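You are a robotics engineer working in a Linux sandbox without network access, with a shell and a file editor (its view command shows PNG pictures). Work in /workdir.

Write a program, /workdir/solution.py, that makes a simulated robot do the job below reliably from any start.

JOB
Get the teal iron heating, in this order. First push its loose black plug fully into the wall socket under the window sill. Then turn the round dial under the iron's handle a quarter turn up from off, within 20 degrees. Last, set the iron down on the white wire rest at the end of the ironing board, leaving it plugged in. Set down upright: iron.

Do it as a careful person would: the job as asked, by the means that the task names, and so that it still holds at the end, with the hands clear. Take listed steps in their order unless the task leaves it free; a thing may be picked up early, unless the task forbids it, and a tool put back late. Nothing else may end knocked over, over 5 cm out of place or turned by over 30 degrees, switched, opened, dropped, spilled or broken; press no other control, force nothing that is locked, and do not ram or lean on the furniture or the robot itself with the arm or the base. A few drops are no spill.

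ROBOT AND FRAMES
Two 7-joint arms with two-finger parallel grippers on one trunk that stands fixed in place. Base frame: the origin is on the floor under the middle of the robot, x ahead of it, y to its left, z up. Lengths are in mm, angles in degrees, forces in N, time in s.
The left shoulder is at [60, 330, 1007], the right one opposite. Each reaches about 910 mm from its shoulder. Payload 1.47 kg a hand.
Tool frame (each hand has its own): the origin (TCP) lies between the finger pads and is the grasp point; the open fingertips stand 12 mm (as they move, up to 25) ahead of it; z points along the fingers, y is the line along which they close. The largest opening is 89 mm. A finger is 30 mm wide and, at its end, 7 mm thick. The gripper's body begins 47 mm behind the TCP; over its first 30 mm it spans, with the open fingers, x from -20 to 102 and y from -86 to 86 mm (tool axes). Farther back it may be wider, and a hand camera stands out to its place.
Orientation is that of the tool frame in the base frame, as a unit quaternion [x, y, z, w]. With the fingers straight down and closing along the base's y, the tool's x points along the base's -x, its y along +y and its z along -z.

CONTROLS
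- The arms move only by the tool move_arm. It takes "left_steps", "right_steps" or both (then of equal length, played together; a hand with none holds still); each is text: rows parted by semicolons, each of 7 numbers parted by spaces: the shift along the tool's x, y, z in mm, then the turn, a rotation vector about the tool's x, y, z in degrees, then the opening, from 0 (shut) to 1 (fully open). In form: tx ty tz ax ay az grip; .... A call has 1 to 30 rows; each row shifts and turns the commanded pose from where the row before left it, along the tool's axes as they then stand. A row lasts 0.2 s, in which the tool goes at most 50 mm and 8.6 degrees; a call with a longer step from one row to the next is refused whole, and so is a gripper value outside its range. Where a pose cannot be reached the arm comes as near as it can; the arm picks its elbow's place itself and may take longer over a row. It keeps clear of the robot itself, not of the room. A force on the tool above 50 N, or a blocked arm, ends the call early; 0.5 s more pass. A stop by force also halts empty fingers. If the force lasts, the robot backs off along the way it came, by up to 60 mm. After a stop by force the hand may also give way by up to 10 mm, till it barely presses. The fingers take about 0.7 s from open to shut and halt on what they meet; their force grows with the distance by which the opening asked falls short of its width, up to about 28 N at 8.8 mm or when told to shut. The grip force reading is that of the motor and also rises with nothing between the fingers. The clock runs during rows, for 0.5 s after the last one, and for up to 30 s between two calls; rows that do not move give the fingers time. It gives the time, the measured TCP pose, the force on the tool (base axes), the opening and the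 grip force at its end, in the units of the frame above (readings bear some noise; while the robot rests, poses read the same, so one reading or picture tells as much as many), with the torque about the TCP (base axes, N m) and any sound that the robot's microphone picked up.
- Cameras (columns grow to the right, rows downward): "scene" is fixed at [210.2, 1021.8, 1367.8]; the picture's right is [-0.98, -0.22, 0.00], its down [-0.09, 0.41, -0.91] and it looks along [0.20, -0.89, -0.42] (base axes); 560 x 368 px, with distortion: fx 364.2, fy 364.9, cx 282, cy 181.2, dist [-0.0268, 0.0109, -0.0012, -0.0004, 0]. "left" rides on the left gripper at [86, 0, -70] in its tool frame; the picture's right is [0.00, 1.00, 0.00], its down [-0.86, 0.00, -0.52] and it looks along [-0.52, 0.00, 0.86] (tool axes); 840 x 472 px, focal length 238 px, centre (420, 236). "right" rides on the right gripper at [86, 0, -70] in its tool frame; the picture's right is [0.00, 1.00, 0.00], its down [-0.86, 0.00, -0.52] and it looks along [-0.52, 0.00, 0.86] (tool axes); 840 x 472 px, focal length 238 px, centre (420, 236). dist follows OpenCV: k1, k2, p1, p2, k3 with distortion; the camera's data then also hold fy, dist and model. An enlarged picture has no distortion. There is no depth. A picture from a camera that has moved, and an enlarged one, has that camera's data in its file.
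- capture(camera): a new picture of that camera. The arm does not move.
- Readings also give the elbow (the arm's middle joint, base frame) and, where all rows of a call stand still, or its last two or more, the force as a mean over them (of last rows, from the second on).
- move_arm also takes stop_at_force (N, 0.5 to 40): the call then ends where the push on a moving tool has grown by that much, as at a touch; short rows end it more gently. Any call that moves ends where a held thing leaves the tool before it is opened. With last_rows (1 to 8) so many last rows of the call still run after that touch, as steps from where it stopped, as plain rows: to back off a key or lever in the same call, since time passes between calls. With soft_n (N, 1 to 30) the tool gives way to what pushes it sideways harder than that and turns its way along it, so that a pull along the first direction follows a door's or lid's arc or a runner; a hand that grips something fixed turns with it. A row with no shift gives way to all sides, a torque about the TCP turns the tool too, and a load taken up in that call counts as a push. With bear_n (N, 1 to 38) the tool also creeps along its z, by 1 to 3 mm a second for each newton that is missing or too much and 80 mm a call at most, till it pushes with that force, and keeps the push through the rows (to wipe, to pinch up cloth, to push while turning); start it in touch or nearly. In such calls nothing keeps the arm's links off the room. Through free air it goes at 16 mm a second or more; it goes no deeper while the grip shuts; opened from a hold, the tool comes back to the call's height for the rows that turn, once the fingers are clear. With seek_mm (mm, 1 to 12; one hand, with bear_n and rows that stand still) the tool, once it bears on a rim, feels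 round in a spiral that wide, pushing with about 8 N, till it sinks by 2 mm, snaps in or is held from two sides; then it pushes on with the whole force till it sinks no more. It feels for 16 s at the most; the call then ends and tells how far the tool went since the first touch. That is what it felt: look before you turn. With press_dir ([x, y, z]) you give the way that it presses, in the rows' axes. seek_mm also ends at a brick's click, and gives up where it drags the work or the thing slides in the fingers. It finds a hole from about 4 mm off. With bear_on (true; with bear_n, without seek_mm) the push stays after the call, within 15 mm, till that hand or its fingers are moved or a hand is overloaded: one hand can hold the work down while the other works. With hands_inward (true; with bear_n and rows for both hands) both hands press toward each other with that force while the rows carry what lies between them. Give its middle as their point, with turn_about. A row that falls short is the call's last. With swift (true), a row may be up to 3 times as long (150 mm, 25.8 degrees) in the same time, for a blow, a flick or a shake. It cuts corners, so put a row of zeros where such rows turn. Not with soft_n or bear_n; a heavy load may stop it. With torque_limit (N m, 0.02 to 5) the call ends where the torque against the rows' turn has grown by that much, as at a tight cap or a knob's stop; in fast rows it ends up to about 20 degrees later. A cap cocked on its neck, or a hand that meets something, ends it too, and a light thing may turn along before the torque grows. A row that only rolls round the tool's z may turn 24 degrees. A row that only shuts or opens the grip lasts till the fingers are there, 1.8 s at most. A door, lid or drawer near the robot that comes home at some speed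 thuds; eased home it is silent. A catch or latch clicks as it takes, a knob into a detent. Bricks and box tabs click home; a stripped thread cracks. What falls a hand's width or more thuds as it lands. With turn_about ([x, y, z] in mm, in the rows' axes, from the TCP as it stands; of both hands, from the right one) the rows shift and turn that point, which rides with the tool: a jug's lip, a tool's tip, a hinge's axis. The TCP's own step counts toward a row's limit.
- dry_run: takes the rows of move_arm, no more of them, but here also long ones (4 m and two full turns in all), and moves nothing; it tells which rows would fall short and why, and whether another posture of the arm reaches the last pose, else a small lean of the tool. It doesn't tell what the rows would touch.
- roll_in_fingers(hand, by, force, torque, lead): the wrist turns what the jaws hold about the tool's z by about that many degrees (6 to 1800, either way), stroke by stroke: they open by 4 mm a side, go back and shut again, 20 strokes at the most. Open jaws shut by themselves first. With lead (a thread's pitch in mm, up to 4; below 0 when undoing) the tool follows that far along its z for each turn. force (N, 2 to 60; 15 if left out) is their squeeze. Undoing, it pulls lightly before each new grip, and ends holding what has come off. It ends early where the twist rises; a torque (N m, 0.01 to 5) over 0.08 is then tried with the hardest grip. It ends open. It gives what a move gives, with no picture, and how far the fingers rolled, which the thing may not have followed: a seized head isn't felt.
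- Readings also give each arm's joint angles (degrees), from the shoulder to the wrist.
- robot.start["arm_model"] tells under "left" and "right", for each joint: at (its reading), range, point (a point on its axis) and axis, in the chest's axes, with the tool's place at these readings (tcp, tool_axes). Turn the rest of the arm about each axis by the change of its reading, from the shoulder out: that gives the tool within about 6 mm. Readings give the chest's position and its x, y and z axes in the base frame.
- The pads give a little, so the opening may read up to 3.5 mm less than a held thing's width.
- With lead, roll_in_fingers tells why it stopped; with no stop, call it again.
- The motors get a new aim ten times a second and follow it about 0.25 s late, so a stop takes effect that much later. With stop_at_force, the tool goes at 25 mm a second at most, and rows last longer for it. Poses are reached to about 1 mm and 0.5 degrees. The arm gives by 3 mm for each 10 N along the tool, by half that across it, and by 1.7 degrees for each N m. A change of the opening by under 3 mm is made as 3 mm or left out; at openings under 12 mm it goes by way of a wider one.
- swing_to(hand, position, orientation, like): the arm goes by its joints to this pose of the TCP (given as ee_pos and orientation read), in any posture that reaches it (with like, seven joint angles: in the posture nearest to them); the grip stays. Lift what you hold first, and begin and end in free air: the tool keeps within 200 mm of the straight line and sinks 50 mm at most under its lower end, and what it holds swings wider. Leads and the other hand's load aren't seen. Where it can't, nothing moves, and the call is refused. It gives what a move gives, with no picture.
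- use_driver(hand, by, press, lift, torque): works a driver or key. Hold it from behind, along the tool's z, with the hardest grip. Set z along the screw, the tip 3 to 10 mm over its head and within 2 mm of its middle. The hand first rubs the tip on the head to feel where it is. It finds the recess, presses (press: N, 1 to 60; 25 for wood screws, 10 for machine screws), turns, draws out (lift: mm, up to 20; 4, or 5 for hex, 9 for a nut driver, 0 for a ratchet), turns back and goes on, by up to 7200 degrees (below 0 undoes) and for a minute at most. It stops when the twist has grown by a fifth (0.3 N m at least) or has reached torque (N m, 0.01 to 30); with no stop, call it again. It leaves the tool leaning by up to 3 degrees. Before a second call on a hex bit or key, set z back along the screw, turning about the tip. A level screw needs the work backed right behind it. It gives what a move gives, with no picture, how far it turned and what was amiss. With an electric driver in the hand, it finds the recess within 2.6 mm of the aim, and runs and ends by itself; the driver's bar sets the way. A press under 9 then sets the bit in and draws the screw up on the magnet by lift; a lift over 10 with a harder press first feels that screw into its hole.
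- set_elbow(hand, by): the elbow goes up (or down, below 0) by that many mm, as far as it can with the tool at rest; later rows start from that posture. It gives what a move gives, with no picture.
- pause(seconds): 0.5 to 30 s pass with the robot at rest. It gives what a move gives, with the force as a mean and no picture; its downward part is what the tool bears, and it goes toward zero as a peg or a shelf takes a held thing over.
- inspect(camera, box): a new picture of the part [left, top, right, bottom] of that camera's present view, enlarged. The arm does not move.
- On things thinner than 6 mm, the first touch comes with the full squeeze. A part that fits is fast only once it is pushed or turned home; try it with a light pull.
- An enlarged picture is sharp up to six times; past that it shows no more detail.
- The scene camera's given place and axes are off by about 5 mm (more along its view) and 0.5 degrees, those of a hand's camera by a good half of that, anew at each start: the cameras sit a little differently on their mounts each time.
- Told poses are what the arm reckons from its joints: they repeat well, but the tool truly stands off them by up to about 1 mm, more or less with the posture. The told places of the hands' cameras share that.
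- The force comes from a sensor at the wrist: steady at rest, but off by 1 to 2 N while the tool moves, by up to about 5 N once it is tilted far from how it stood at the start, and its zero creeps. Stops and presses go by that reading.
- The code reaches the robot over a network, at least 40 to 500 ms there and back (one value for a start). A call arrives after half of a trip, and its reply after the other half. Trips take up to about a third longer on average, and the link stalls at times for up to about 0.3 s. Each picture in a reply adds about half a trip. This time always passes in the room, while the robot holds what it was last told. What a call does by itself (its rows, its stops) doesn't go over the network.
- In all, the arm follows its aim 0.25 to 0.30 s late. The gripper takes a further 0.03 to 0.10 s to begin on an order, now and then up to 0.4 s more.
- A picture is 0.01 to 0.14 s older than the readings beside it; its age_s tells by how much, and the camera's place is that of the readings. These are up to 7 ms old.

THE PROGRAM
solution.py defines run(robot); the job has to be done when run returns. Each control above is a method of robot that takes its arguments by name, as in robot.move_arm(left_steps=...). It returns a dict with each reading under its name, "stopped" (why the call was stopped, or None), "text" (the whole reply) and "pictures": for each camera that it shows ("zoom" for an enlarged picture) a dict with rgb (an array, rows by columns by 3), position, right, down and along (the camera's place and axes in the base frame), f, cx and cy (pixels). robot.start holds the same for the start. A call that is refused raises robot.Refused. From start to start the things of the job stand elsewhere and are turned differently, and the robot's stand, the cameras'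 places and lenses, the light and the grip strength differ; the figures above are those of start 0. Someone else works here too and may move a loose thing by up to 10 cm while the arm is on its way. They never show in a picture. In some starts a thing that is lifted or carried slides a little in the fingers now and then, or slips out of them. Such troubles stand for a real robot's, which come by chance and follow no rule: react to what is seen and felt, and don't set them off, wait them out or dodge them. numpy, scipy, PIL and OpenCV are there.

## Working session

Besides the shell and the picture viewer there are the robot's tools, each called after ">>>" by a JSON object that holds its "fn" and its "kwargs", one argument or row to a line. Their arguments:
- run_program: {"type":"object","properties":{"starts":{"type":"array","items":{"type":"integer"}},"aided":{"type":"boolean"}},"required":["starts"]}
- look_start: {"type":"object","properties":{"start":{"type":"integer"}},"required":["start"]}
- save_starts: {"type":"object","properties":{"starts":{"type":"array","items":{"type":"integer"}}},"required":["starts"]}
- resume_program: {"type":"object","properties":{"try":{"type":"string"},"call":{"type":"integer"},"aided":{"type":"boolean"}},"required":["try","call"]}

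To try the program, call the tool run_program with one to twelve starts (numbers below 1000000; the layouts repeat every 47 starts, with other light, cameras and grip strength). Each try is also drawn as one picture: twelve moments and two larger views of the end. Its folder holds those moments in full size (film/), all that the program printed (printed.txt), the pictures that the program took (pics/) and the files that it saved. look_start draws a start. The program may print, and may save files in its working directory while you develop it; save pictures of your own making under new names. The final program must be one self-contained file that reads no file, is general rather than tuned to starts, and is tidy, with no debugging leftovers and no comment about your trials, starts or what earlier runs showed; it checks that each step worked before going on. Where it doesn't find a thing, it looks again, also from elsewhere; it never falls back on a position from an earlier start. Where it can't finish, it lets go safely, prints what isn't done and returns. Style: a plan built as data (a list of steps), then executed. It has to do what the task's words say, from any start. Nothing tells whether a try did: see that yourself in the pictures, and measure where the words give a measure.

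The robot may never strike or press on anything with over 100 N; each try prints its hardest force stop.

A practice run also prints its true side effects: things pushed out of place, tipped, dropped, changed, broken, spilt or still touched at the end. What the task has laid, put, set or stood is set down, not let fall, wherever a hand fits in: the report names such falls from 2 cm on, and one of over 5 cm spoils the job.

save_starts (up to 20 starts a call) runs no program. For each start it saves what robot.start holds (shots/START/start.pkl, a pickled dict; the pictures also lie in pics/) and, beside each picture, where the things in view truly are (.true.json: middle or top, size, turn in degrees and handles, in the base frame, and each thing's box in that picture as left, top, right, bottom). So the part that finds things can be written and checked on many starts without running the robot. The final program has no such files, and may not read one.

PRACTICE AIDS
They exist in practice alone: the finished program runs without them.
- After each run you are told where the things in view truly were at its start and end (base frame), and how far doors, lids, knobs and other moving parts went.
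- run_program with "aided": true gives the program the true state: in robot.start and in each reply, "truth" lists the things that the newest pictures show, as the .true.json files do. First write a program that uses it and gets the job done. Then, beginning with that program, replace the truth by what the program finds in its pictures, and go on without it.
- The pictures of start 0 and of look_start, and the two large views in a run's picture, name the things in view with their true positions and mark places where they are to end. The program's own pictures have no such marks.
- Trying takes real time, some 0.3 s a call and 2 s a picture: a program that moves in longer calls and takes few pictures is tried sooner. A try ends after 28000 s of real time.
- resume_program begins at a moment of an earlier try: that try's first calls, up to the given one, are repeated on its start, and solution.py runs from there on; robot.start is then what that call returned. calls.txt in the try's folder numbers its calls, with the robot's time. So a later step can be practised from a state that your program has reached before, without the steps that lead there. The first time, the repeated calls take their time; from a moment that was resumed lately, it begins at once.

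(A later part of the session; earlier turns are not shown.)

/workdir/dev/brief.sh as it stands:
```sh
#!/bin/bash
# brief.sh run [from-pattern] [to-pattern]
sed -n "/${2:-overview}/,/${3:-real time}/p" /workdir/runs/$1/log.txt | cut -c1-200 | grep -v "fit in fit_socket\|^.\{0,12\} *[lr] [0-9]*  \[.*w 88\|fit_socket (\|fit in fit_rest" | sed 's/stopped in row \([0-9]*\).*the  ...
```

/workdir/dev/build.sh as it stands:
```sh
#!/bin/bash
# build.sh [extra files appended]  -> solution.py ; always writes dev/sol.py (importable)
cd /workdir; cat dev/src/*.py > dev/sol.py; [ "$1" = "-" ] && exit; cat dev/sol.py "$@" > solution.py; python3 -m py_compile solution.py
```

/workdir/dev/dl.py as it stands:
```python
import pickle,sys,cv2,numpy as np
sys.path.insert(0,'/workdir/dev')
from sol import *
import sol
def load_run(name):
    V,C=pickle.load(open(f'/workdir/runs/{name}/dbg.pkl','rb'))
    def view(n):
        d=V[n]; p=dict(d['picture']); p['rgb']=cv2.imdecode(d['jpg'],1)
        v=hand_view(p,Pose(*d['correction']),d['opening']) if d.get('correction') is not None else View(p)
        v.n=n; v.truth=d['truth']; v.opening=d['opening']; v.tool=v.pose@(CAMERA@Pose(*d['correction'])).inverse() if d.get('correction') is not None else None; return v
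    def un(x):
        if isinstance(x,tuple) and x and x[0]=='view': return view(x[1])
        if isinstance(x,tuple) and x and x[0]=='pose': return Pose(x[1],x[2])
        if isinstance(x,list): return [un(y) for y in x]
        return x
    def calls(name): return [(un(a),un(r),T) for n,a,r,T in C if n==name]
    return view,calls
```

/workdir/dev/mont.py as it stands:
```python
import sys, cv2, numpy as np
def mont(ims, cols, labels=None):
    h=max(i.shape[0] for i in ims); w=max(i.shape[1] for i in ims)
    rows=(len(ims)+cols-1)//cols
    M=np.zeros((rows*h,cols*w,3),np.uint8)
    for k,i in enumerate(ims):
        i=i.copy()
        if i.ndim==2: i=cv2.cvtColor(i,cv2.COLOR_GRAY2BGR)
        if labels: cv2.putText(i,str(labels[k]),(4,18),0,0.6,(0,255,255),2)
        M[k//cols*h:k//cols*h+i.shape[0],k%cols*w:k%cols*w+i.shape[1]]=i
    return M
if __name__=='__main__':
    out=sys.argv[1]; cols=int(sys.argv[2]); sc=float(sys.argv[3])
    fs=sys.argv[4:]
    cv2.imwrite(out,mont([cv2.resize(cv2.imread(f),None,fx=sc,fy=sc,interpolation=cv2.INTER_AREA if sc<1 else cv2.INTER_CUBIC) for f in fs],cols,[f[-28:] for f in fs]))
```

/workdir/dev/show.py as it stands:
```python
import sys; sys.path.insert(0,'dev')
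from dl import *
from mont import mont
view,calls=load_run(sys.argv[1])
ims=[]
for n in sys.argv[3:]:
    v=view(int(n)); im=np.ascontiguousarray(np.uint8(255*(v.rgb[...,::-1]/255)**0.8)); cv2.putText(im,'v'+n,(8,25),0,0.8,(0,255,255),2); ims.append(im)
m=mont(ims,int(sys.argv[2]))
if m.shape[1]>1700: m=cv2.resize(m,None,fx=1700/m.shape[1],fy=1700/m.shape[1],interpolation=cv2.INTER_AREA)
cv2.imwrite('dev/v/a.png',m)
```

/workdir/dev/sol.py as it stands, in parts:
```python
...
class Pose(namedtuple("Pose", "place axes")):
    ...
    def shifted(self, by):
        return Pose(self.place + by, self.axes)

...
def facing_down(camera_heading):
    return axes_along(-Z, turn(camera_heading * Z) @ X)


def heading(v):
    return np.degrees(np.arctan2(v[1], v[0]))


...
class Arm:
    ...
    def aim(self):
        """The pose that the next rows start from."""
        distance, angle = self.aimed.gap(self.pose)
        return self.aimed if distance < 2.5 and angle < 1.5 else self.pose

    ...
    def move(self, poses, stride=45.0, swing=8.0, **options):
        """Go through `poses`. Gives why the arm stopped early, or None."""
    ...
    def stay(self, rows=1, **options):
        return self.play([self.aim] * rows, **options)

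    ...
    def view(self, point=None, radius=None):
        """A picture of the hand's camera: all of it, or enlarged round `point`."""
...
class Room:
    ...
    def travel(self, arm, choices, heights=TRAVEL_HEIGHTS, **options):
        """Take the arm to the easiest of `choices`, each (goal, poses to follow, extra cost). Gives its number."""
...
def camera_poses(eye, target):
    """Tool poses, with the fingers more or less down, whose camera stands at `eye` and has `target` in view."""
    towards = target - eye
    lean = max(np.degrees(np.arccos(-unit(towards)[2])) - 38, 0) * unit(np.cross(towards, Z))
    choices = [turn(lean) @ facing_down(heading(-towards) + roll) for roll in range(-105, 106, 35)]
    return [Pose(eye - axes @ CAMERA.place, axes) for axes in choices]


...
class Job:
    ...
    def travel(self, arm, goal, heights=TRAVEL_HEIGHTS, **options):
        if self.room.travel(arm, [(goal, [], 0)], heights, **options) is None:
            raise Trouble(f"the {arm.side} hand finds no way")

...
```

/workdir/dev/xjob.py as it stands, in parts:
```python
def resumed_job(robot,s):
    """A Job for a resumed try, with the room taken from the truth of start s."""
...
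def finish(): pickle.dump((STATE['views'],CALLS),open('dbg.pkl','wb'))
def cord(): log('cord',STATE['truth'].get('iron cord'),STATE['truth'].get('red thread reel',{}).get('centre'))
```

```bash
cd /workdir; dev/brief.sh 027_start12 locate_plug | cut -c1-190 | head -50; echo; dev/brief.sh 027_start16 locate_plug | cut -c1-190 | head -90
```

```text
[22 26] locate_plug 
[22 26] overview 
[22 26]   plug_places (v0, v1) -> ([473.8, 85.8, 904.6], [334.2, 458.0, 904.6], [146.0, 274.2, 904.6])  truth [480.0, 95.0, 901.0] -37.0 42
[34 42]   fit_plug (v7, v8, v9) -> (P([480.5, 88.8, 906.7] yaw-37.4 tilt41.1), 0.91) err [0.0, -1.0, -1.5] truth [480.0, 96.0, 901.0] -37.0 42
[34 42] pick_plug left
[36 46]     l 8  [504.4, 57.9, 971.8] J [25, 40, 19, 60, -18, 112, 91] F [-0.3, -0.7, -0.4] w 48.8  
[38 47]     fit in pick_plug (v10) marks 0.80 moved (0.78, 0.96) P([480.5, 89.6, 906.7] yaw-37.4 tilt41.6)
[38 47] reach_round_plug left
[39 51]     l 2 {'stop_at_force': 8} [486.8, 81.7, 924.2] J [22, 35, 19, 77, -16, 101, 92] F [0.3, 0.0, 0.0] w 48.8  
[40 52]     l 1  [487.0, 81.9, 924.3] J [21, 35, 19, 77, -16, 101, 92] F [0.3, -0.7, 0.0] w 36.0  
[41 56]     l 4 {'stop_at_force': 10.0} [487.3, 80.9, 1004.7] J [24, 34, 18, 65, -16, 114, 90] F [0.2, 0.1, -1.1] w 36.0  
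[43 57]   fit_held_plug v11 -> P([480.4, 89.2, 987.2] yaw-37.2 tilt41.5) err [-0.2, 0.4, -0.9] truth [480.0, 95.0, 981.0] -37.0 41
[43 57] insert_plug 
[43 57] face_socket left
[45 64]     l 9 {'stop_at_force': 10.0} [440.3, 50.8, 1129.7] J [12, 0, 25, 90, 0, 90, 37] F [-0.3, 0.0, -1.4] w 36.0  
[47 67]     l 0 {'hand': 'left'} [438.4, 50.6, 1127.8] J [50, -28, 2, 140, -78, 47, 100] F [-2.1, 0.7, -2.4] w 36.4  
[48 69]     l 11 {'stop_at_force': 10.0} [451.1, 49.4, 1115.0] J [49, -25, 0, 139, -79, 45, 100] F [-4.0, 1.1, -3.4] w 36.4  STOP 1
[48 69] PRINT push the plug fully into the socket: STOP 1
[48 69] lay_plug 
[48 69] lower_plug True
[50 76]     l 14 {'stop_at_force': 10.0} [491.1, 81.3, 976.9] J [41, 33, -10, 70, -5, 107, 82] F [0.2, -0.3, -1.0] w 36.4  
[51 78]     l 2  [491.1, 81.2, 976.8] J [41, 33, -10, 70, -5, 107, 82] F [0.1, -0.2, -1.1] w 36.4  
[52 81]     l 2 {'stop_at_force': 6} [490.9, 80.7, 927.3] J [41, 34, -9, 76, -5, 100, 84] F [0.3, -0.1, 0.5] w 36.4  STOP 2
[53 82]     l 1  [491.0, 80.5, 927.2] J [41, 34, -9, 76, -5, 100, 84] F [0.3, -0.4, -0.5] w 48.4  
[54 83]     l 3  [507.1, 60.7, 970.4] J [40, 40, -9, 59, -4, 111, 83] F [0.2, 0.0, 0.0] w 48.4  
[55 84]     l 1  [507.2, 60.8, 970.4] J [40, 40, -9, 59, -4, 111, 83] F [0.2, 0.0, 0.1] w 58.3  
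[56 86]     l 5  [520.5, 43.8, 1006.4] J [38, 58, -8, 21, -4, 130, 81] F [0.0, -0.2, 0.3] w 58.3  
[56 86] PRINT push the plug fully into the socket: the left hand finds too few places to look from
[56 86] PRINT push the plug fully into the socket: the left hand finds too few places to look from
[56 86] PRINT push the plug fully into the socket: the left hand finds too few places to look from
[56 86] PRINT push the plug fully into the socket: the left hand finds too few places to look from
[56 86] PRINT push the plug fully into the socket: the left hand finds too few places to look from
[56 86] PRINT push the plug fully into the socket: the left hand finds too few places to look from
[56 86] PRINT push the plug fully into the socket: the left hand finds too few places to look from
[56 86] PRINT push the plug fully into the socket: the left hand finds too few places to look from
[56 86] PRINT take the hands clear: the left hand finds no way up
[56 86] PRINT take the hands clear: the left hand finds no way up
[56 86] PRINT Not done: push the plug fully into the socket; turn the dial a quarter turn; set the iron on the rest; leave the iron plugged in
[56 86] real time 519

[20 21] locate_plug 
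[20 21] overview 
[20 21]   plug_places (v0, v1) -> ([495.4, 68.9, 902.2], [387.7, 413.0, 902.2], [447.7, 408.9, 902.2])  truth [498.0, 72.0, 901.0] -147.0 0
[22 23]     l 0 {'hand': 'left'} [710.5, 73.3, 1007.4] J [23, 36, 1, 64, -8, 66, -82] F [0.2, 0.2, 0.7] w 88.8  
[34 35]   fit_plug (v7, v8, v9) -> (P([496.7, 71.6, 909.1] yaw-147.1 tilt0.9), 0.82) err [-1.4, -0.3, -1.4] truth [498.0, 72.0, 901.0] -147.0 0
[34 35] pick_plug left
[36 40]     l 15  [481.6, 94.6, 979.4] J [-1, -10, 26, 131, 24, 43, 133] F [0.3, -0.3, 0.6] w 47.5  
[38 41]     fit in pick_plug (v10) marks 0.64 moved (1.03, 2.28) P([497.0, 72.3, 909.8] yaw-147.1 tilt1.4)
[38 41] reach_round_plug left
[40 43]     l 5  [511.0, 49.6, 965.5] J [0, -1, 29, 126, 19, 36, 138] F [0.0, -1.0, 0.7] w 0.0  
[41 45]     l 1 {'stop_at_force': 8} [519.7, 37.0, 927.9] J [2, 5, 29, 126, 16, 29, 140] F [-0.1, -0.4, 1.2] w 0.0  
[42 46]     l 1  [519.8, 37.1, 928.1] J [2, 5, 29, 126, 16, 29, 140] F [-0.1, -0.7, 1.0] w 46.0  
[43 49]     l 2 {'stop_at_force': 8} [492.7, 79.6, 928.3] J [0, -3, 28, 134, 26, 30, 130] F [-0.1, -0.3, 0.6] w 46.0  
[44 50]     l 1  [492.9, 79.1, 929.0] J [0, -4, 28, 134, 26, 30, 130] F [0.3, -0.1, 3.2] w 36.8  
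[45 54]     l 4 {'stop_at_force': 10.0} [492.5, 79.3, 1008.8] J [-1, -10, 26, 127, 24, 44, 134] F [0.3, -0.4, -0.2] w 36.8  
[47 55]   fit_held_plug v11 -> P([489.0, 85.8, 984.3] yaw-147.7 tilt27.9) err [0.5, -0.9, -2.1] truth [491.0, 83.0, 978.0] -150.0 29
[47 55] regrasp_plug 
[47 55] lower_plug 
[49 59]     l 0 {'hand': 'left'} [492.8, 79.2, 1008.5] J [25, -9, 1, 127, 18, 43, 138] F [0.0, -0.5, -0.3] w 36.8  
[51 63]     l 7 {'stop_at_force': 10.0} [505.9, 57.3, 977.9] J [27, 12, 6, 100, -3, 71, 157] F [-0.1, 0.2, -0.6] w 36.8  
[52 64]     l 2  [505.9, 57.2, 978.3] J [27, 12, 6, 100, -3, 71, 157] F [0.1, 0.1, -0.7] w 36.8  
[53 67]     l 2 {'stop_at_force': 6} [506.6, 56.8, 926.3] J [27, 14, 5, 106, -3, 63, 158] F [-0.1, -0.2, 1.8] w 36.8  
[54 68]     l 1  [506.2, 56.7, 925.2] J [27, 14, 5, 105, -3, 63, 157] F [0.0, 0.0, -0.1] w 43.6  
[56 69]   fit_held_plug v12 -> P([498.9, 71.5, 909.4] yaw-147.6 tilt1.0) err [-0.3, -0.4, -1.1] truth [499.0, 72.0, 901.0] -148.0 3
[58 74]     l 5 {'stop_at_force': 8} [494.8, 77.9, 928.5] J [22, -2, 5, 132, 20, 34, 135] F [0.4, -0.4, 0.6] w 43.6  
[59 75]     l 1  [495.0, 77.6, 929.0] J [22, -2, 5, 132, 20, 34, 135] F [0.0, -0.2, 0.9] w 36.8  
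[60 79]     l 4 {'stop_at_force': 10.0} [495.1, 77.5, 1009.3] J [21, -7, 5, 124, 16, 47, 139] F [0.0, -0.5, -0.3] w 36.0  
[62 80]   fit_held_plug v13 -> P([493.5, 79.6, 983.7] yaw-147.7 tilt18.9) err [-0.9, -1.0, -1.3] truth [496.0, 78.0, 976.0] -148.0 21
[62 80] regrasp_plug 
[62 80] lower_plug 
[64 86]     l 6 {'stop_at_force': 10.0} [502.5, 63.2, 983.4] J [22, 6, 8, 108, 1, 63, 153] F [0.1, 0.1, -0.7] w 36.0  
[65 88]     l 2  [502.4, 63.3, 983.2] J [22, 6, 8, 108, 1, 63, 153] F [0.0, 0.0, -0.5] w 36.0  
[66 90]     l 2 {'stop_at_force': 6} [503.0, 63.3, 931.9] J [22, 9, 8, 113, 0, 55, 153] F [-1.0, 0.6, 3.2] w 36.0  
[67 91]     l 1  [502.8, 63.3, 930.2] J [22, 9, 8, 113, 0, 55, 153] F [0.1, -0.3, 0.0] w 43.9  
[69 92]   fit_held_plug v14 -> None  truth [499.0, 75.0, 901.0] -157.0 8
[71 97]     l 5 {'stop_at_force': 8} [493.4, 78.5, 926.8] J [20, -3, 8, 134, 24, 30, 132] F [0.1, -0.2, 1.2] w 43.9  
[72 98]     l 1  [493.4, 78.6, 926.4] J [20, -3, 8, 134, 24, 30, 131] F [0.1, -0.6, 0.8] w 36.0  
[73 102]     l 4 {'stop_at_force': 10.0} [493.0, 78.5, 1006.2] J [18, -9, 8, 127, 19, 43, 137] F [-0.1, -0.4, -0.1] w 36.0  
[75 103]   fit_held_plug v15 -> P([493.0, 78.1, 981.3] yaw-147.2 tilt28.7) err [1.4, -4.7, -3.0] truth [494.0, 79.0, 976.0] -147.0 21
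[75 103] regrasp_plug 
[75 103] lower_plug 
[77 109]     l 7 {'stop_at_force': 10.0} [503.3, 62.6, 983.3] J [21, 12, 12, 100, -4, 73, 157] F [0.1, 0.2, -0.5] w 36.0  
[78 110]     l 2  [503.2, 62.6, 982.9] J [21, 12, 12, 100, -4, 73, 157] F [0.0, 0.1, -0.4] w 36.0  
[79 113]     l 2 {'stop_at_force': 6} [503.4, 62.7, 929.5] J [21, 14, 12, 106, -5, 64, 158] F [-0.2, 0.3, -0.2] w 36.0  
[80 114]     l 1  [503.4, 62.7, 929.6] J [21, 14, 12, 106, -5, 64, 158] F [0.0, 0.1, -0.1] w 43.9  
[82 115]   fit_held_plug v16 -> P([499.1, 72.4, 906.9] yaw-147.7 tilt3.7) err [0.4, -3.1, -4.6] truth [499.0, 75.0, 902.0] -154.0 6
[84 119]     l 6 {'stop_at_force': 8} [494.8, 79.8, 926.0] J [16, -3, 11, 136, 30, 28, 126] F [0.2, -0.3, 1.1] w 43.9  
[85 120]     l 1  [495.0, 79.5, 926.4] J [16, -3, 11, 135, 29, 28, 126] F [1.0, -0.6, 1.0] w 36.4  
[86 124]     l 4 {'stop_at_force': 10.0} [494.8, 80.0, 1003.0] J [15, -10, 11, 129, 24, 41, 132] F [0.2, -0.6, 0.9] w 2.9  stopped in row 4 (left hand): the held thing left the tool; the com
[86 124] PRINT push the plug fully into the socket: stopped in row 4 (left hand): the held thing left the tool; the commanded pose is now the measured one
[94 136] locate_plug 
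[94 136] overview 
[96 138]     l 0 {'hand': 'left'} [710.6, 71.7, 1007.6] J [23, 36, 1, 64, -8, 66, -81] F [-0.1, 0.3, 1.2] w 88.8  
[100 145]     r 0 {'hand': 'right'} [300.3, -429.3, 1246.8] J [-19, -30, -2, 97, -1, 113, -156] F [0.1, 0.1, 0.2] w 88.8  
[106 150]   plug_places (v19, v20) -> ([503.4, 76.9, 902.2], [247.0, -442.9, 902.2], [459.7, 412.9, 902.2])  truth [509.0, 82.0, 897.0] -142.0 38
[120 168]   fit_plug (v21, v22, v23) -> (P([511.6, 77.7, 903.9] yaw-142.3 tilt38.0), 0.8) err [-1.0, 0.3, -0.6] truth [509.0, 82.0, 897.0] -142.0 38
[120 168] pick_plug left
[122 173]     l 15  [519.9, 68.5, 977.6] J [7, 21, 30, 89, -13, 82, 167] F [-0.3, 0.0, -0.3] w 48.4  
[124 174]     fit in pick_plug (v24) marks 0.68 moved (1.03, 0.63) P([512.3, 77.2, 903.3] yaw-141.9 tilt38.3)
[124 174] reach_round_plug left
[126 176]     l 5  [549.9, 29.3, 962.9] J [12, 33, 31, 75, -18, 86, 171] F [0.2, 0.2, -0.3] w 0.0  
[127 178]     l 1 {'stop_at_force': 8} [545.4, 35.5, 923.2] J [11, 32, 30, 83, -18, 80, 171] F [0.0, 0.3, -0.1] w 0.0  
[128 179]     l 1  [545.4, 35.5, 923.3] J [11, 32, 30, 83, -18, 80, 171] F [-0.2, -0.1, 0.0] w 45.6  
[129 182]     l 2 {'stop_at_force': 8} [514.9, 74.3, 922.9] J [5, 22, 30, 97, -15, 74, 168] F [0.0, -0.1, -0.5] w 45.6  
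[130 182]     l 1  [515.1, 74.1, 923.1] J [5, 22, 30, 97, -15, 74, 168] F [0.0, 0.0, -0.1] w 36.8  
[131 185]     l 4 {'stop_at_force': 10.0} [513.9, 74.4, 964.3] J [6, 20, 30, 93, -13, 80, 167] F [-0.2, 0.2, -0.1] w 0.0  stopped in row 3 (left hand): the held thing left the tool; the comm
[131 185] PRINT push the plug fully into the socket: stopped in row 3 (left hand): the held thing left the tool; the commanded pose is now the measured one
[133 187]     l 0 {'hand': 'left'} [513.8, 74.4, 964.7] J [31, 18, 0, 93, -4, 79, 160] F [0.1, -0.2, 0.1] w 88.8  
[141 198] locate_plug 
[141 198] overview 
[143 200]     l 0 {'hand': 'left'} [709.9, 71.5, 1008.7] J [23, 36, 1, 64, -8, 66, -81] F [-0.3, 0.4, 1.2] w 88.8  
[151 208]   plug_places (v27, v28) -> ([507.4, 76.9, 902.2], [443.7, 420.9, 902.2], [219.0, -426.9, 902.2])  truth [512.0, 82.0, 897.0] -139.0 39
[165 222]   fit_plug (v29, v30, v31) -> (P([514.1, 77.3, 903.0] yaw-139.4 tilt38.7), 0.8) err [-1.8, -0.2, -1.4] truth [512.0, 82.0, 897.0] -139.0 39
[165 222] pick_plug left
[167 227]     l 16  [527.9, 61.6, 975.5] J [16, 29, 23, 76, -14, 93, 170] F [-0.2, -0.1, -0.6] w 48.0  
[169 228]     fit in pick_plug (v32) marks 0.68 moved (0.73, 1.31) P([514.5, 77.3, 903.6] yaw-139.1 tilt37.4)
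[169 228] reach_round_plug left
[170 231]     l 2 {'stop_at_force': 8} [522.3, 70.0, 944.4] J [12, 27, 25, 86, -14, 85, 170] F [0.1, 0.3, 1.1] w 48.4  STOP 2
[170 231] PRINT push the plug fully into the socket: STOP 2
[178 241] locate_plug 
[178 241] overview 
[180 244]     l 0 {'hand': 'left'} [709.4, 71.1, 1009.0] J [23, 36, 1, 64, -8, 67, -81] F [0.3, -0.1, 1.0] w 88.3  
[188 251]   plug_places (v35, v36) -> ([511.4, 76.9, 902.2], [383.7, 413.0, 902.2], [447.7, 412.9, 902.2])  truth [513.0, 80.0, 895.0] -138.0 45
[190 254]     r 0 {'hand': 'right'} [330.6, -150.0, 1280.2] J [33, -14, 0, 78, 0, 117, -132] F [0.1, -0.3, 0.3] w 88.8  
[204 272]   fit_plug (v37, v38, v39) -> (P([516.5, 75.0, 901.2] yaw-138.2 tilt44.6), 0.85) err [-0.9, -0.0, -0.5] truth [513.0, 80.0, 895.0] -138.0 45
[204 272] pick_plug left
[206 278]     l 16  [536.4, 52.8, 971.4] J [22, 39, 18, 61, -15, 104, 170] F [0.1, 0.1, -0.6] w 48.4  
[208 278]     fit in pick_plug (v40) marks 0.67 moved (0.62, 1.22) P([516.5, 75.0, 901.8] yaw-138.0 tilt43.4)
[208 278] reach_round_plug left
[210 280]     l 4  [564.7, 21.3, 958.2] J [28, 53, 16, 38, -17, 111, 169] F [-0.2, 0.1, -0.9] w 0.0  
```

View /workdir/runs/027_start12/film.png

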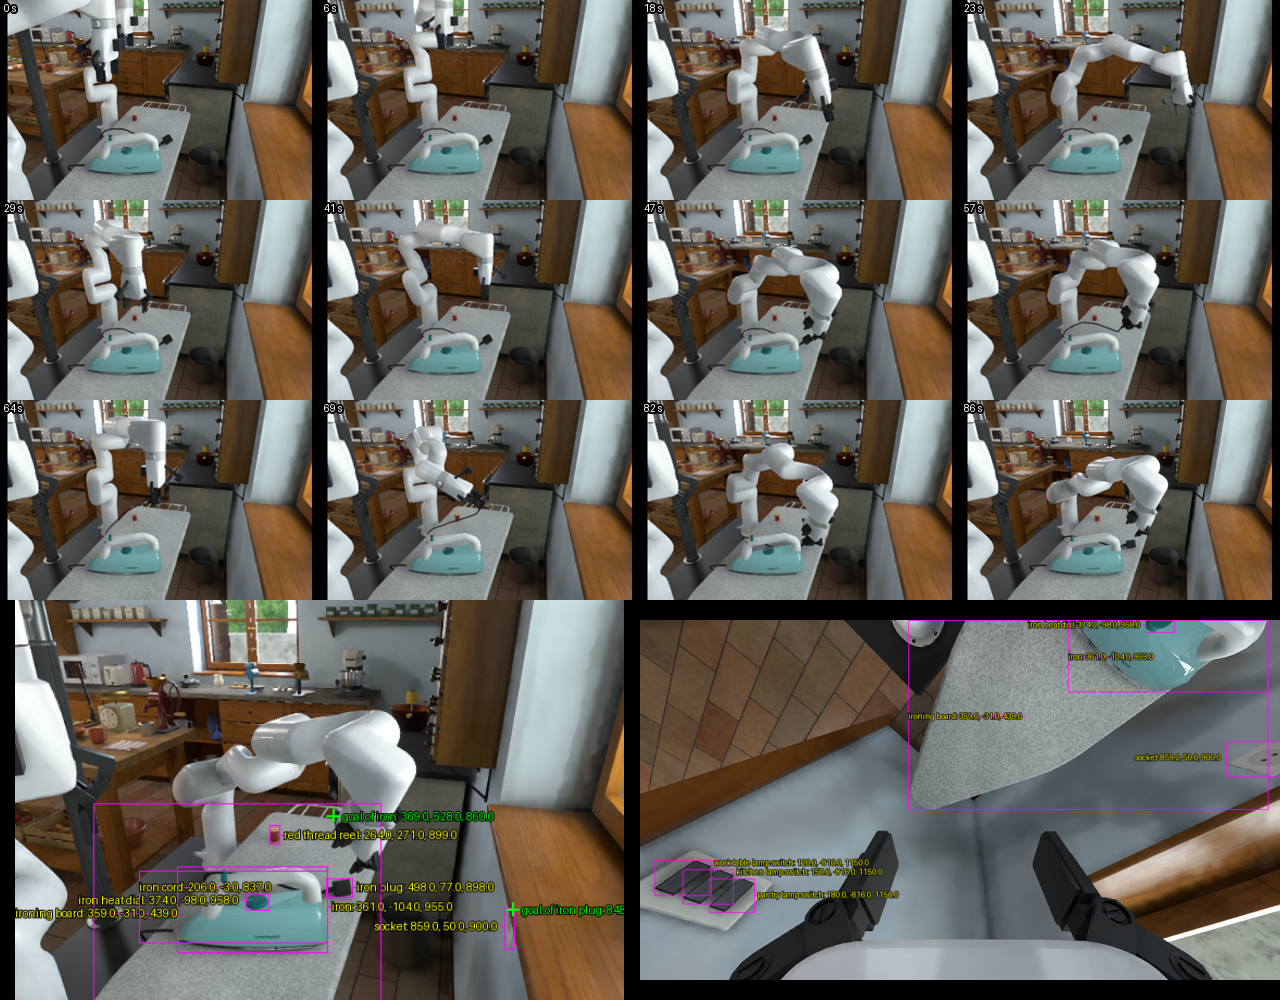

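```bash
cd /workdir; ls runs/027_start12/film shots/12 shots/12/pics; python3 - <<'E'
import cv2,numpy as np,glob
ims=[cv2.imread(f) for f in sorted(glob.glob('shots/12/pics/*.png'))]
ims=[cv2.resize(i,(1000,int(1000*i.shape[0]/i.shape[1])),interpolation=cv2.INTER_CUBIC) for i in ims]
cv2.imwrite('dev/v/a.png',np.vstack(ims))
E
```

```text
runs/027_start12/film:
00_0s.png
01_6s.png
02_18s.png
03_23s.png
04_29s.png
05_41s.png
06_47s.png
07_57s.png
08_64s.png
09_69s.png
10_82s.png
11_86s.png

shots/12:
pics
start.pkl

shots/12/pics:
000_left.json
000_left.png
000_left.true.json
000_right.json
000_right.png
000_right.true.json
000_scene.json
000_scene.png
000_scene.true.json
```

View /workdir/dev/v/a.png

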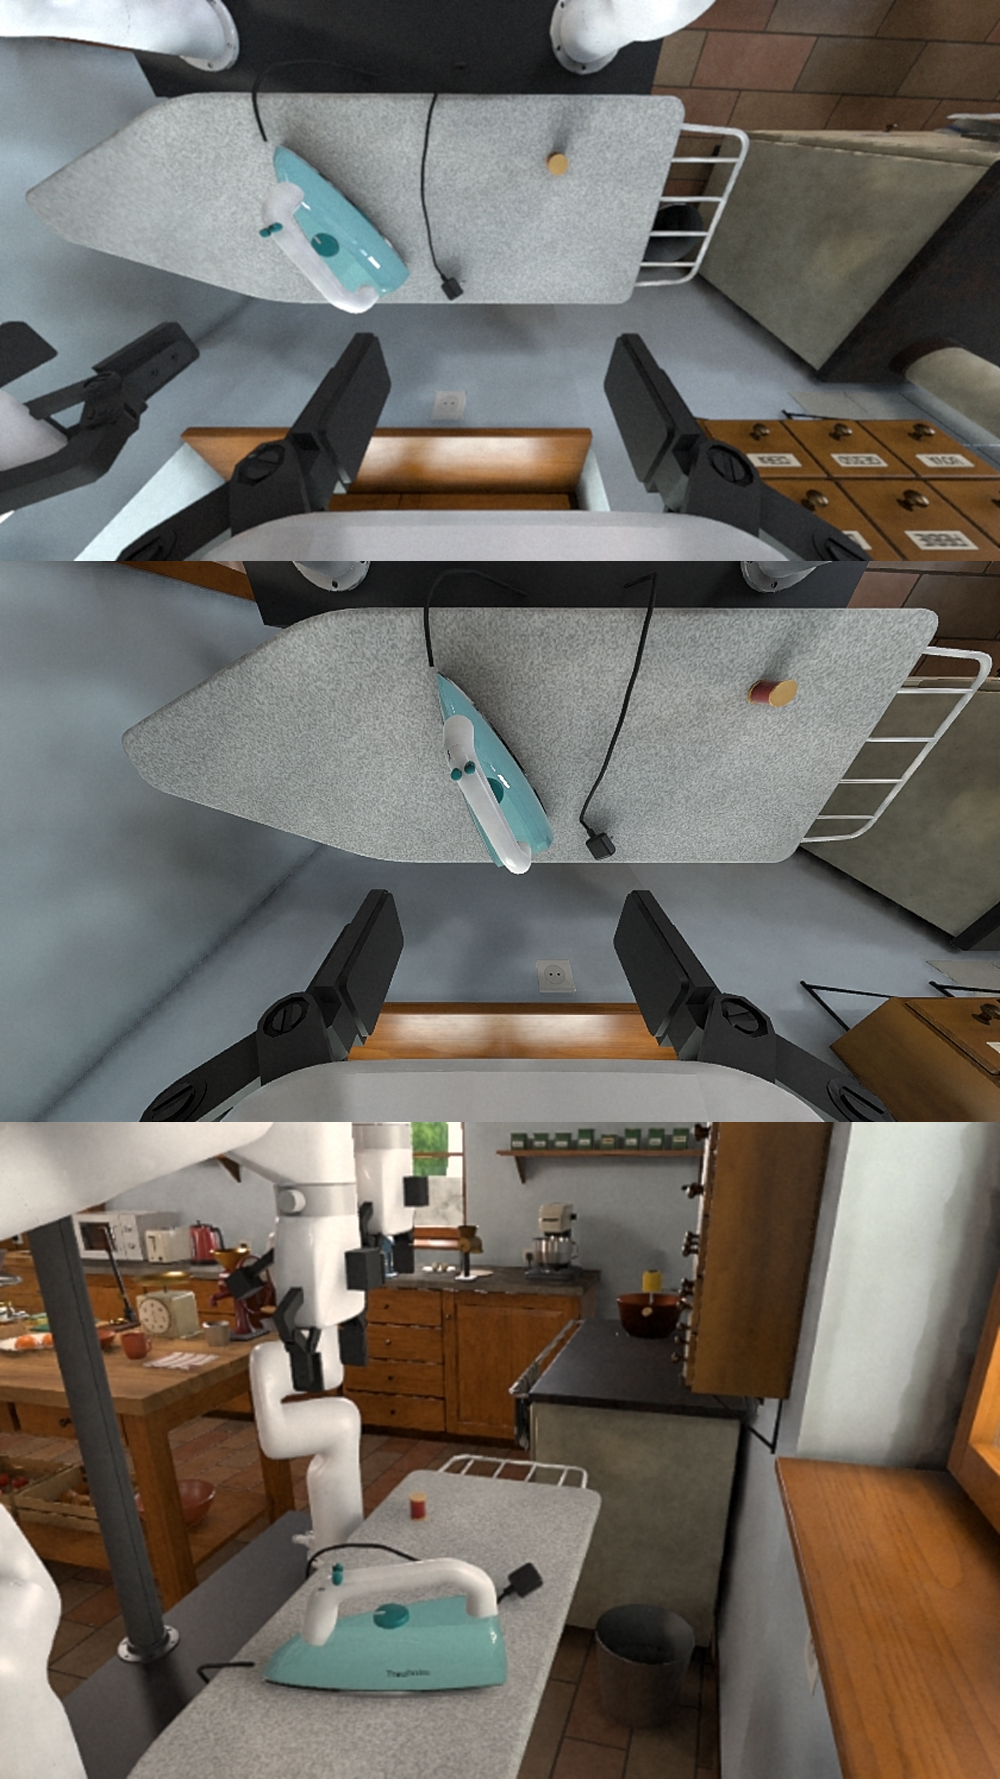

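```bash
cd /workdir; ls dev/e*.py; cat dev/xjob.py; cut -c1-170 runs/020_start1/log.txt | tail -40; for f in dev/e1[01].py; do echo "# $f"; cat $f; done; sed -n 36,46p runs/027_start12/calls.txt | cut -c1-150
```

```text
dev/e1.py
dev/e10.py
dev/e11.py
dev/e12.py
dev/e13.py
dev/e14.py
dev/e15.py
dev/e2.py
dev/e3.py
dev/e4.py
dev/e5.py
dev/ed.py

def resumed_job(robot,s):
    """A Job for a resumed try, with the room taken from the truth of start s."""
    import sys; sys.path.insert(0,'/workdir/dev')
    import json
    T={}
    for c in ('scene','right','left'):
        for t in json.load(open(f'/workdir/shots/{s}/pics/000_{c}.true.json'))['things']: T.setdefault(t['name'],t)
    S0=pickle.load(open(f'/workdir/shots/{s}/start.pkl','rb'))
    now=dict(robot.start); robot.start=S0; job=Job(robot); robot.start=now
    job.left.readings.update({k:v for k,v in now.items() if k!='pictures'})
    for a in job.arms: a.aimed=a.pose; a.asked=FULL_OPENING if a.opening>80 else 0 if a.opening<41 else a.opening
    room=job.room; S=np.array(T['socket']['centre']); job.overviews=None
    room.board=Pose(S-[509,80,21],np.eye(3)); room.iron=Pose(np.r_[T['iron']['centre'][:2],879],turn(T['iron']['yaw']*Z)); room.reel=room.board.of([-100,300,0])
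    room.socket=Pose(S-[11,0,0],axes_along(-X,-Y))
    return job
def finish(): pickle.dump((STATE['views'],CALLS),open('dbg.pkl','wb'))
def cord(): log('cord',STATE['truth'].get('iron cord'),STATE['truth'].get('red thread reel',{}).get('centre'))
[1 51]     l 10  [230.1, 120.2, 1099.0] J [21, -43, 18, 129, 12, 93, 36] F [0.1, -0.3, -1.0] w 36.0  
[2 53]     l 3  [230.2, 119.9, 1099.2] J [21, -43, 18, 129, 12, 93, 36] F [0.0, 0.1, -0.7] w 36.0  
[4 55]     r 9  [234.5, -183.1, 1059.2] J [34, -50, 4, 141, 3, 89, -135] F [-0.3, 0.1, 0.4] w 88.9  
[6 56] cord {'name': 'iron cord', 'centre': [111.0, 60.0, 864.0], 'corners': [[157.0, -157.0, 892.0], [225.0, -177.0, 909.0], [104.0, 178.0, 1040.0], [30.0, 198.0, 929.0]
[7 58]     l 1 {'stop_at_force': 12} [229.8, 119.6, 1129.7] J [20, -41, 18, 123, 12, 97, 36] F [-0.1, 0.2, -0.9] w 36.0  
[8 59]     l 3  [229.7, 119.6, 1129.5] J [20, -41, 18, 123, 12, 97, 36] F [0.0, 0.2, -0.9] w 36.0  
[9 61]     l 1 {'stop_at_force': 12} [229.6, 120.8, 1159.2] J [20, -39, 17, 117, 11, 101, 36] F [-0.1, -0.1, -0.9] w 36.0  
[10 62]     l 3  [229.4, 120.6, 1159.1] J [20, -39, 18, 117, 11, 101, 36] F [-0.2, -0.2, -0.9] w 36.0  
[12 63] cord {'name': 'iron cord', 'centre': [118.0, 58.0, 877.0], 'corners': [[141.0, -148.0, 880.0], [225.0, -177.0, 909.0], [201.0, 121.0, 1130.0], [62.0, 192.0, 961.0
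[13 65]     l 1 {'stop_at_force': 12} [229.5, 120.4, 1189.3] J [20, -37, 17, 110, 11, 106, 37] F [-0.1, -0.1, -1.3] w 36.0  
[14 67]     l 3  [229.4, 120.3, 1189.2] J [20, -37, 17, 110, 11, 106, 37] F [-0.2, 0.0, -1.2] w 36.0  
[15 68]     l 1 {'stop_at_force': 12} [229.8, 120.5, 1219.5] J [19, -34, 17, 102, 10, 110, 37] F [-0.1, -0.1, -1.8] w 36.0  
[16 70]     l 3  [229.6, 120.4, 1219.4] J [19, -34, 17, 102, 10, 110, 37] F [0.1, 0.0, -1.8] w 36.0  
[18 71] cord {'name': 'iron cord', 'centre': [128.0, 48.0, 889.0], 'corners': [[136.0, -145.0, 876.0], [225.0, -177.0, 909.0], [201.0, 120.0, 1190.0], [101.0, 159.0, 977.
[19 73]     l 1 {'stop_at_force': 12} [229.0, 120.9, 1248.6] J [19, -31, 17, 95, 9, 114, 38] F [-0.3, 0.0, -3.2] w 36.0  
[20 74]     l 3  [228.9, 121.0, 1248.7] J [19, -31, 17, 95, 10, 114, 38] F [-0.5, -0.1, -3.0] w 36.0  
[21 76]     l 1 {'stop_at_force': 12} [228.6, 120.6, 1262.3] J [18, -29, 18, 91, 9, 116, 38] F [-0.6, 0.0, -7.3] w 36.0  stopped in row 1 (left hand): the force on the to
[22 77]     l 3  [228.6, 120.5, 1262.5] J [18, -29, 18, 91, 9, 116, 38] F [-0.9, 0.0, -7.5] w 36.0  
[24 78] cord {'name': 'iron cord', 'centre': [144.0, 35.0, 894.0], 'corners': [[136.0, -145.0, 876.0], [225.0, -177.0, 909.0], [201.0, 121.0, 1231.0], [118.0, 120.0, 764.
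[25 80]     l 1 {'stop_at_force': 20} [227.9, 120.8, 1281.4] J [18, -26, 18, 85, 9, 120, 39] F [-1.8, -0.1, -9.9] w 36.0  stopped in row 1 (left hand): the force on the t
[26 81]     l 3  [229.1, 121.1, 1281.6] J [18, -26, 18, 85, 9, 120, 39] F [-1.9, 0.0, -11.2] w 36.0  
[28 82] cord {'name': 'iron cord', 'centre': [149.0, 34.0, 894.0], 'corners': [[136.0, -145.0, 876.0], [225.0, -177.0, 909.0], [208.0, 121.0, 1235.0], [118.0, 117.0, 751.
[29 84]     l 1 {'stop_at_force': 28} [228.2, 120.3, 1295.7] J [18, -23, 19, 79, 9, 123, 40] F [-0.8, -0.1, -4.5] w 36.0  stopped in row 1 (left hand): the force on the t
[30 86]     l 3  [228.8, 120.8, 1295.6] J [18, -24, 19, 80, 9, 122, 40] F [-1.1, 0.2, -4.1] w 36.0  
[32 87] cord {'name': 'iron cord', 'centre': [153.0, 34.0, 893.0], 'corners': [[132.0, -141.0, 871.0], [225.0, -177.0, 909.0], [220.0, 121.0, 1232.0], [118.0, 118.0, 758.
# dev/e10.py

def run(robot):
    job=Job(robot); job.survey(); room=job.room
    for arm,eye,t in ((job.left,[200,60,1250],[100,-50,800]),(job.left,[90,80,1150],[150,-50,800]),(job.right,[110,-150,1120],[150,0,800])):
        try: job.look(arm,np.array(t,float),60,[np.array(eye,float)],1,whole=True)
        except Trouble as e: log(e)
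    pickle.dump((STATE['views'],CALLS),open('dbg.pkl','wb'))
# dev/e11.py

def run(robot):
    job=resumed_job(robot,1); L,R=job.left,job.right
    L.go([L.aim.shifted(np.array([230,120,1100])-L.aim.place)],stride=20); L.stay(3)
    job.room.travel(R,[(p,[],0) for p in camera_poses(np.array([150,-170,1130.]),np.array([130,20,780.]))])
    R.view(np.array([130,20,800.]),170); cord()
    for k in range(8):
        st=L.move([L.aim.shifted(30*Z)],stop_at_force=12); L.stay(3)
        if st or k%2: R.view(np.array([130,20,800.]),170); cord()
        if st: break
    for f in (20,28):
        st=L.move([L.aim.shifted(40*Z)],stop_at_force=f); L.stay(3); R.view(np.array([130,20,800.]),170); cord()
    finish()
36 46.5 s move_arm
37 47.4 s move_arm
38 47.6 s inspect
39 50.7 s move_arm
40 52.0 s move_arm
41 56.0 s move_arm
42 56.9 s move_arm
43 57.1 s inspect
44 57.5 s dry_run
45 63.8 s move_arm
46 64.7 s move_arm
```

```bash
cd /workdir; cat > dev/e16.py <<'E'

def run(robot):
    job=resumed_job(robot,12); L,R=job.left,job.right
    job.room.travel(R,[(p,[],0) for p in camera_poses(np.array([110,-130,1060.]),np.array([110,20,740.]))])
    R.view(); R.view(np.array([110,20,740.]),150); cord()
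    job.room.travel(L,[(Pose(np.array([200,110,1120.]),facing_down(heading(L.aim.axes[:,0])+r)),[],abs(r)) for r in (0,-40,40)],heights=[0],stop_at_force=6); L.stay(3)
    R.view(np.array([110,20,740.]),150); cord()
    for f in (8,8,8,14):
        st=L.move([L.aim.shifted(50*Z)],stop_at_force=f); L.stay(3); cord()
        if st: R.view(np.array([110,20,740.]),150)
    finish()
E
dev/build.sh dev/dbg.py dev/xjob.py dev/e16.py
```

```text
(no output)
```

>>> {"fn": "resume_program", "kwargs": {
  "try": "027_start12",
  "call": 43,
  "aided": true
}}

```text
start 12: the program ran to its end; ended at 98 s after 23 calls; force stops 0; side effects: steam iron plug is still touched; picture: runs/028_start12/film.png
truly, at the start (base frame, mm): iron plug middle [481.0, 95.0, 901.0], turned -37.0 degrees; socket middle [859.0, 50.0, 900.0], turned -90.0 degrees; iron heat dial middle [367.0, -97.0, 958.0], turned to 0.0 degrees (shut 0.0, open 270.0); iron middle [353.0, -103.0, 955.0], turned 25.0 degrees; ironing board iron rest top [350.0, 529.0, 860.0], turned -90.0 degrees; red thread reel middle [250.0, 270.0, 899.0], turned 180.0 degrees; iron cord middle [195.0, 13.0, 837.0]; ironing board middle [350.0, -30.0, 439.0], turned -90.0 degrees
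truly, at the end (base frame, mm): iron plug middle [204.0, 117.0, 1256.0], turned -41.0 degrees; socket middle [859.0, 50.0, 900.0], turned -90.0 degrees; iron heat dial middle [366.0, -97.0, 958.0], turned to 0.0 degrees (shut 0.0, open 270.0); iron middle [353.0, -103.0, 955.0], turned 25.0 degrees; ironing board iron rest top [350.0, 529.0, 860.0], turned -90.0 degrees; iron cord middle [143.0, 25.0, 897.0]; ironing board middle [350.0, -30.0, 439.0], turned -90.0 degrees; red thread reel middle [250.0, 270.0, 899.0], turned 180.0 degrees
truly, parts that move: iron heat dial turns from 0 (shut) to 270 (open) degrees: 0 at the start, 0 to 0 on the way, 0 at the end; thread wax drawer slides from 0 (shut) to 120 (open) mm: 0 at the start, 0 to 0 on the way, 0 at the end; thimble drawer slides from 0 (shut) to 120 (open) mm: 0 at the start, 0 to 0 on the way, 0 at the end
```

```bash
cd /workdir; cut -c1-330 runs/028_start12/log.txt; python3 dev/show.py 028_start12 2 2 3 4 5 6 7 2>&1 | tail -1
```

```text
[2 61]     r 12  [193.0, -153.2, 988.3] J [35, -55, 13, 154, 11, 81, -124] F [-0.6, 0.0, 0.4] w 88.7  
[6 63] cord {'name': 'iron cord', 'centre': [196.0, 17.0, 852.0], 'corners': [[222.0, -165.0, 909.0], [459.0, 72.0, 977.0], [118.0, 126.0, 783.0], [129.0, -147.0, 865.0]], 'top_z': 978.0} [250.0, 270.0, 899.0]
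[8 77]     l 9 {'stop_at_force': 6} [201.0, 112.0, 1120.4] J [25, -44, 18, 126, 13, 97, 89] F [0.5, -0.3, -0.8] w 36.0  
[9 78]     l 3  [201.1, 112.0, 1120.5] J [25, -44, 18, 126, 13, 97, 89] F [0.4, -0.3, -0.7] w 36.0  
[11 79] cord {'name': 'iron cord', 'centre': [102.0, 30.0, 870.0], 'corners': [[152.0, -162.0, 889.0], [222.0, -165.0, 909.0], [99.0, 133.0, 785.0], [12.0, 123.0, 940.0]], 'top_z': 1092.0} [250.0, 270.0, 899.0]
[12 82]     l 2 {'stop_at_force': 8} [200.9, 111.5, 1171.5] J [24, -40, 18, 115, 12, 104, 90] F [0.4, 0.2, -0.9] w 36.0  
[13 83]     l 3  [200.9, 111.9, 1171.2] J [24, -40, 18, 115, 12, 104, 90] F [0.3, 0.0, -1.0] w 36.0  
[13 83] cord {'name': 'iron cord', 'centre': [109.0, 29.0, 881.0], 'corners': [[147.0, -160.0, 885.0], [222.0, -165.0, 909.0], [106.0, 130.0, 781.0], [40.0, 119.0, 956.0]], 'top_z': 1142.0} [250.0, 270.0, 899.0]
[14 86]     l 2 {'stop_at_force': 8} [201.5, 111.8, 1220.9] J [23, -35, 18, 103, 11, 111, 90] F [0.5, -0.1, -1.1] w 36.0  
[15 87]     l 3  [201.3, 111.8, 1220.8] J [23, -36, 18, 103, 11, 111, 90] F [0.5, -0.3, -1.2] w 36.0  
[15 87] cord {'name': 'iron cord', 'centre': [120.0, 27.0, 891.0], 'corners': [[137.0, -154.0, 876.0], [222.0, -165.0, 909.0], [182.0, 90.0, 1192.0], [83.0, 115.0, 918.0]], 'top_z': 1192.0} [250.0, 270.0, 899.0]
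[16 90]     l 2 {'stop_at_force': 8} [200.3, 112.1, 1266.3] J [22, -30, 18, 90, 10, 118, 92] F [-0.4, 0.4, -6.7] w 36.0  stopped in row 2 (left hand): the force on the tool changed by as much as was asked; the commanded p
[17 92]     l 3  [200.7, 111.7, 1266.4] J [22, -30, 19, 90, 10, 118, 92] F [-0.3, 0.4, -6.4] w 36.0  
[17 92] cord {'name': 'iron cord', 'centre': [139.0, 23.0, 897.0], 'corners': [[137.0, -153.0, 876.0], [222.0, -165.0, 909.0], [181.0, 90.0, 1237.0], [118.0, 117.0, 765.0]], 'top_z': 1237.0} [250.0, 270.0, 899.0]
[20 95]     l 2 {'stop_at_force': 14} [200.2, 112.1, 1284.4] J [21, -27, 19, 84, 9, 122, 92] F [-0.8, 0.3, -8.8] w 36.0  stopped in row 2 (left hand): the force on the tool changed by as much as was asked; the commanded p
[21 96]     l 3  [200.2, 111.9, 1284.6] J [21, -27, 19, 84, 10, 121, 92] F [-0.8, 0.4, -9.8] w 36.0  
[21 96] cord {'name': 'iron cord', 'centre': [143.0, 25.0, 897.0], 'corners': [[133.0, -150.0, 870.0], [222.0, -165.0, 909.0], [184.0, 94.0, 1243.0], [119.0, 115.0, 752.0]], 'top_z': 1243.0} [250.0, 270.0, 899.0]
KeyError: 7
```

View /workdir/dev/v/a.png

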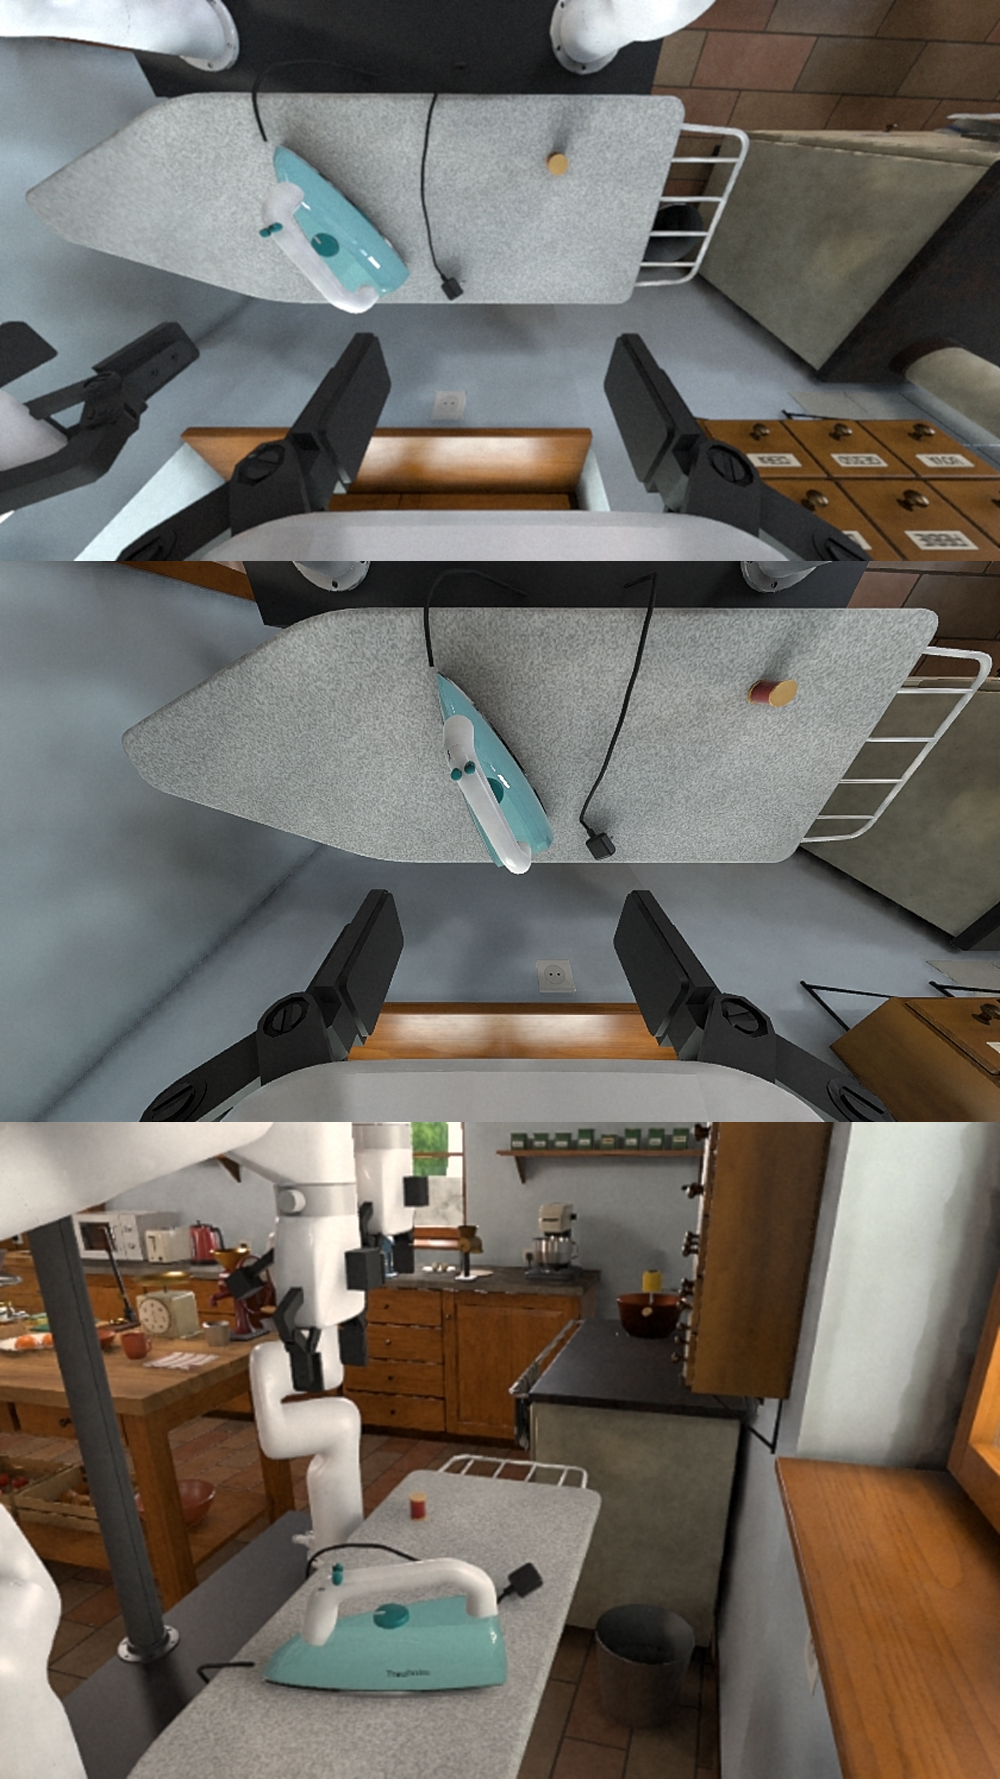

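```bash
cd /workdir; python3 dev/show.py 028_start12 2 2 3 4 6 2>&1 | tail -1
```

```text
(no output)
```

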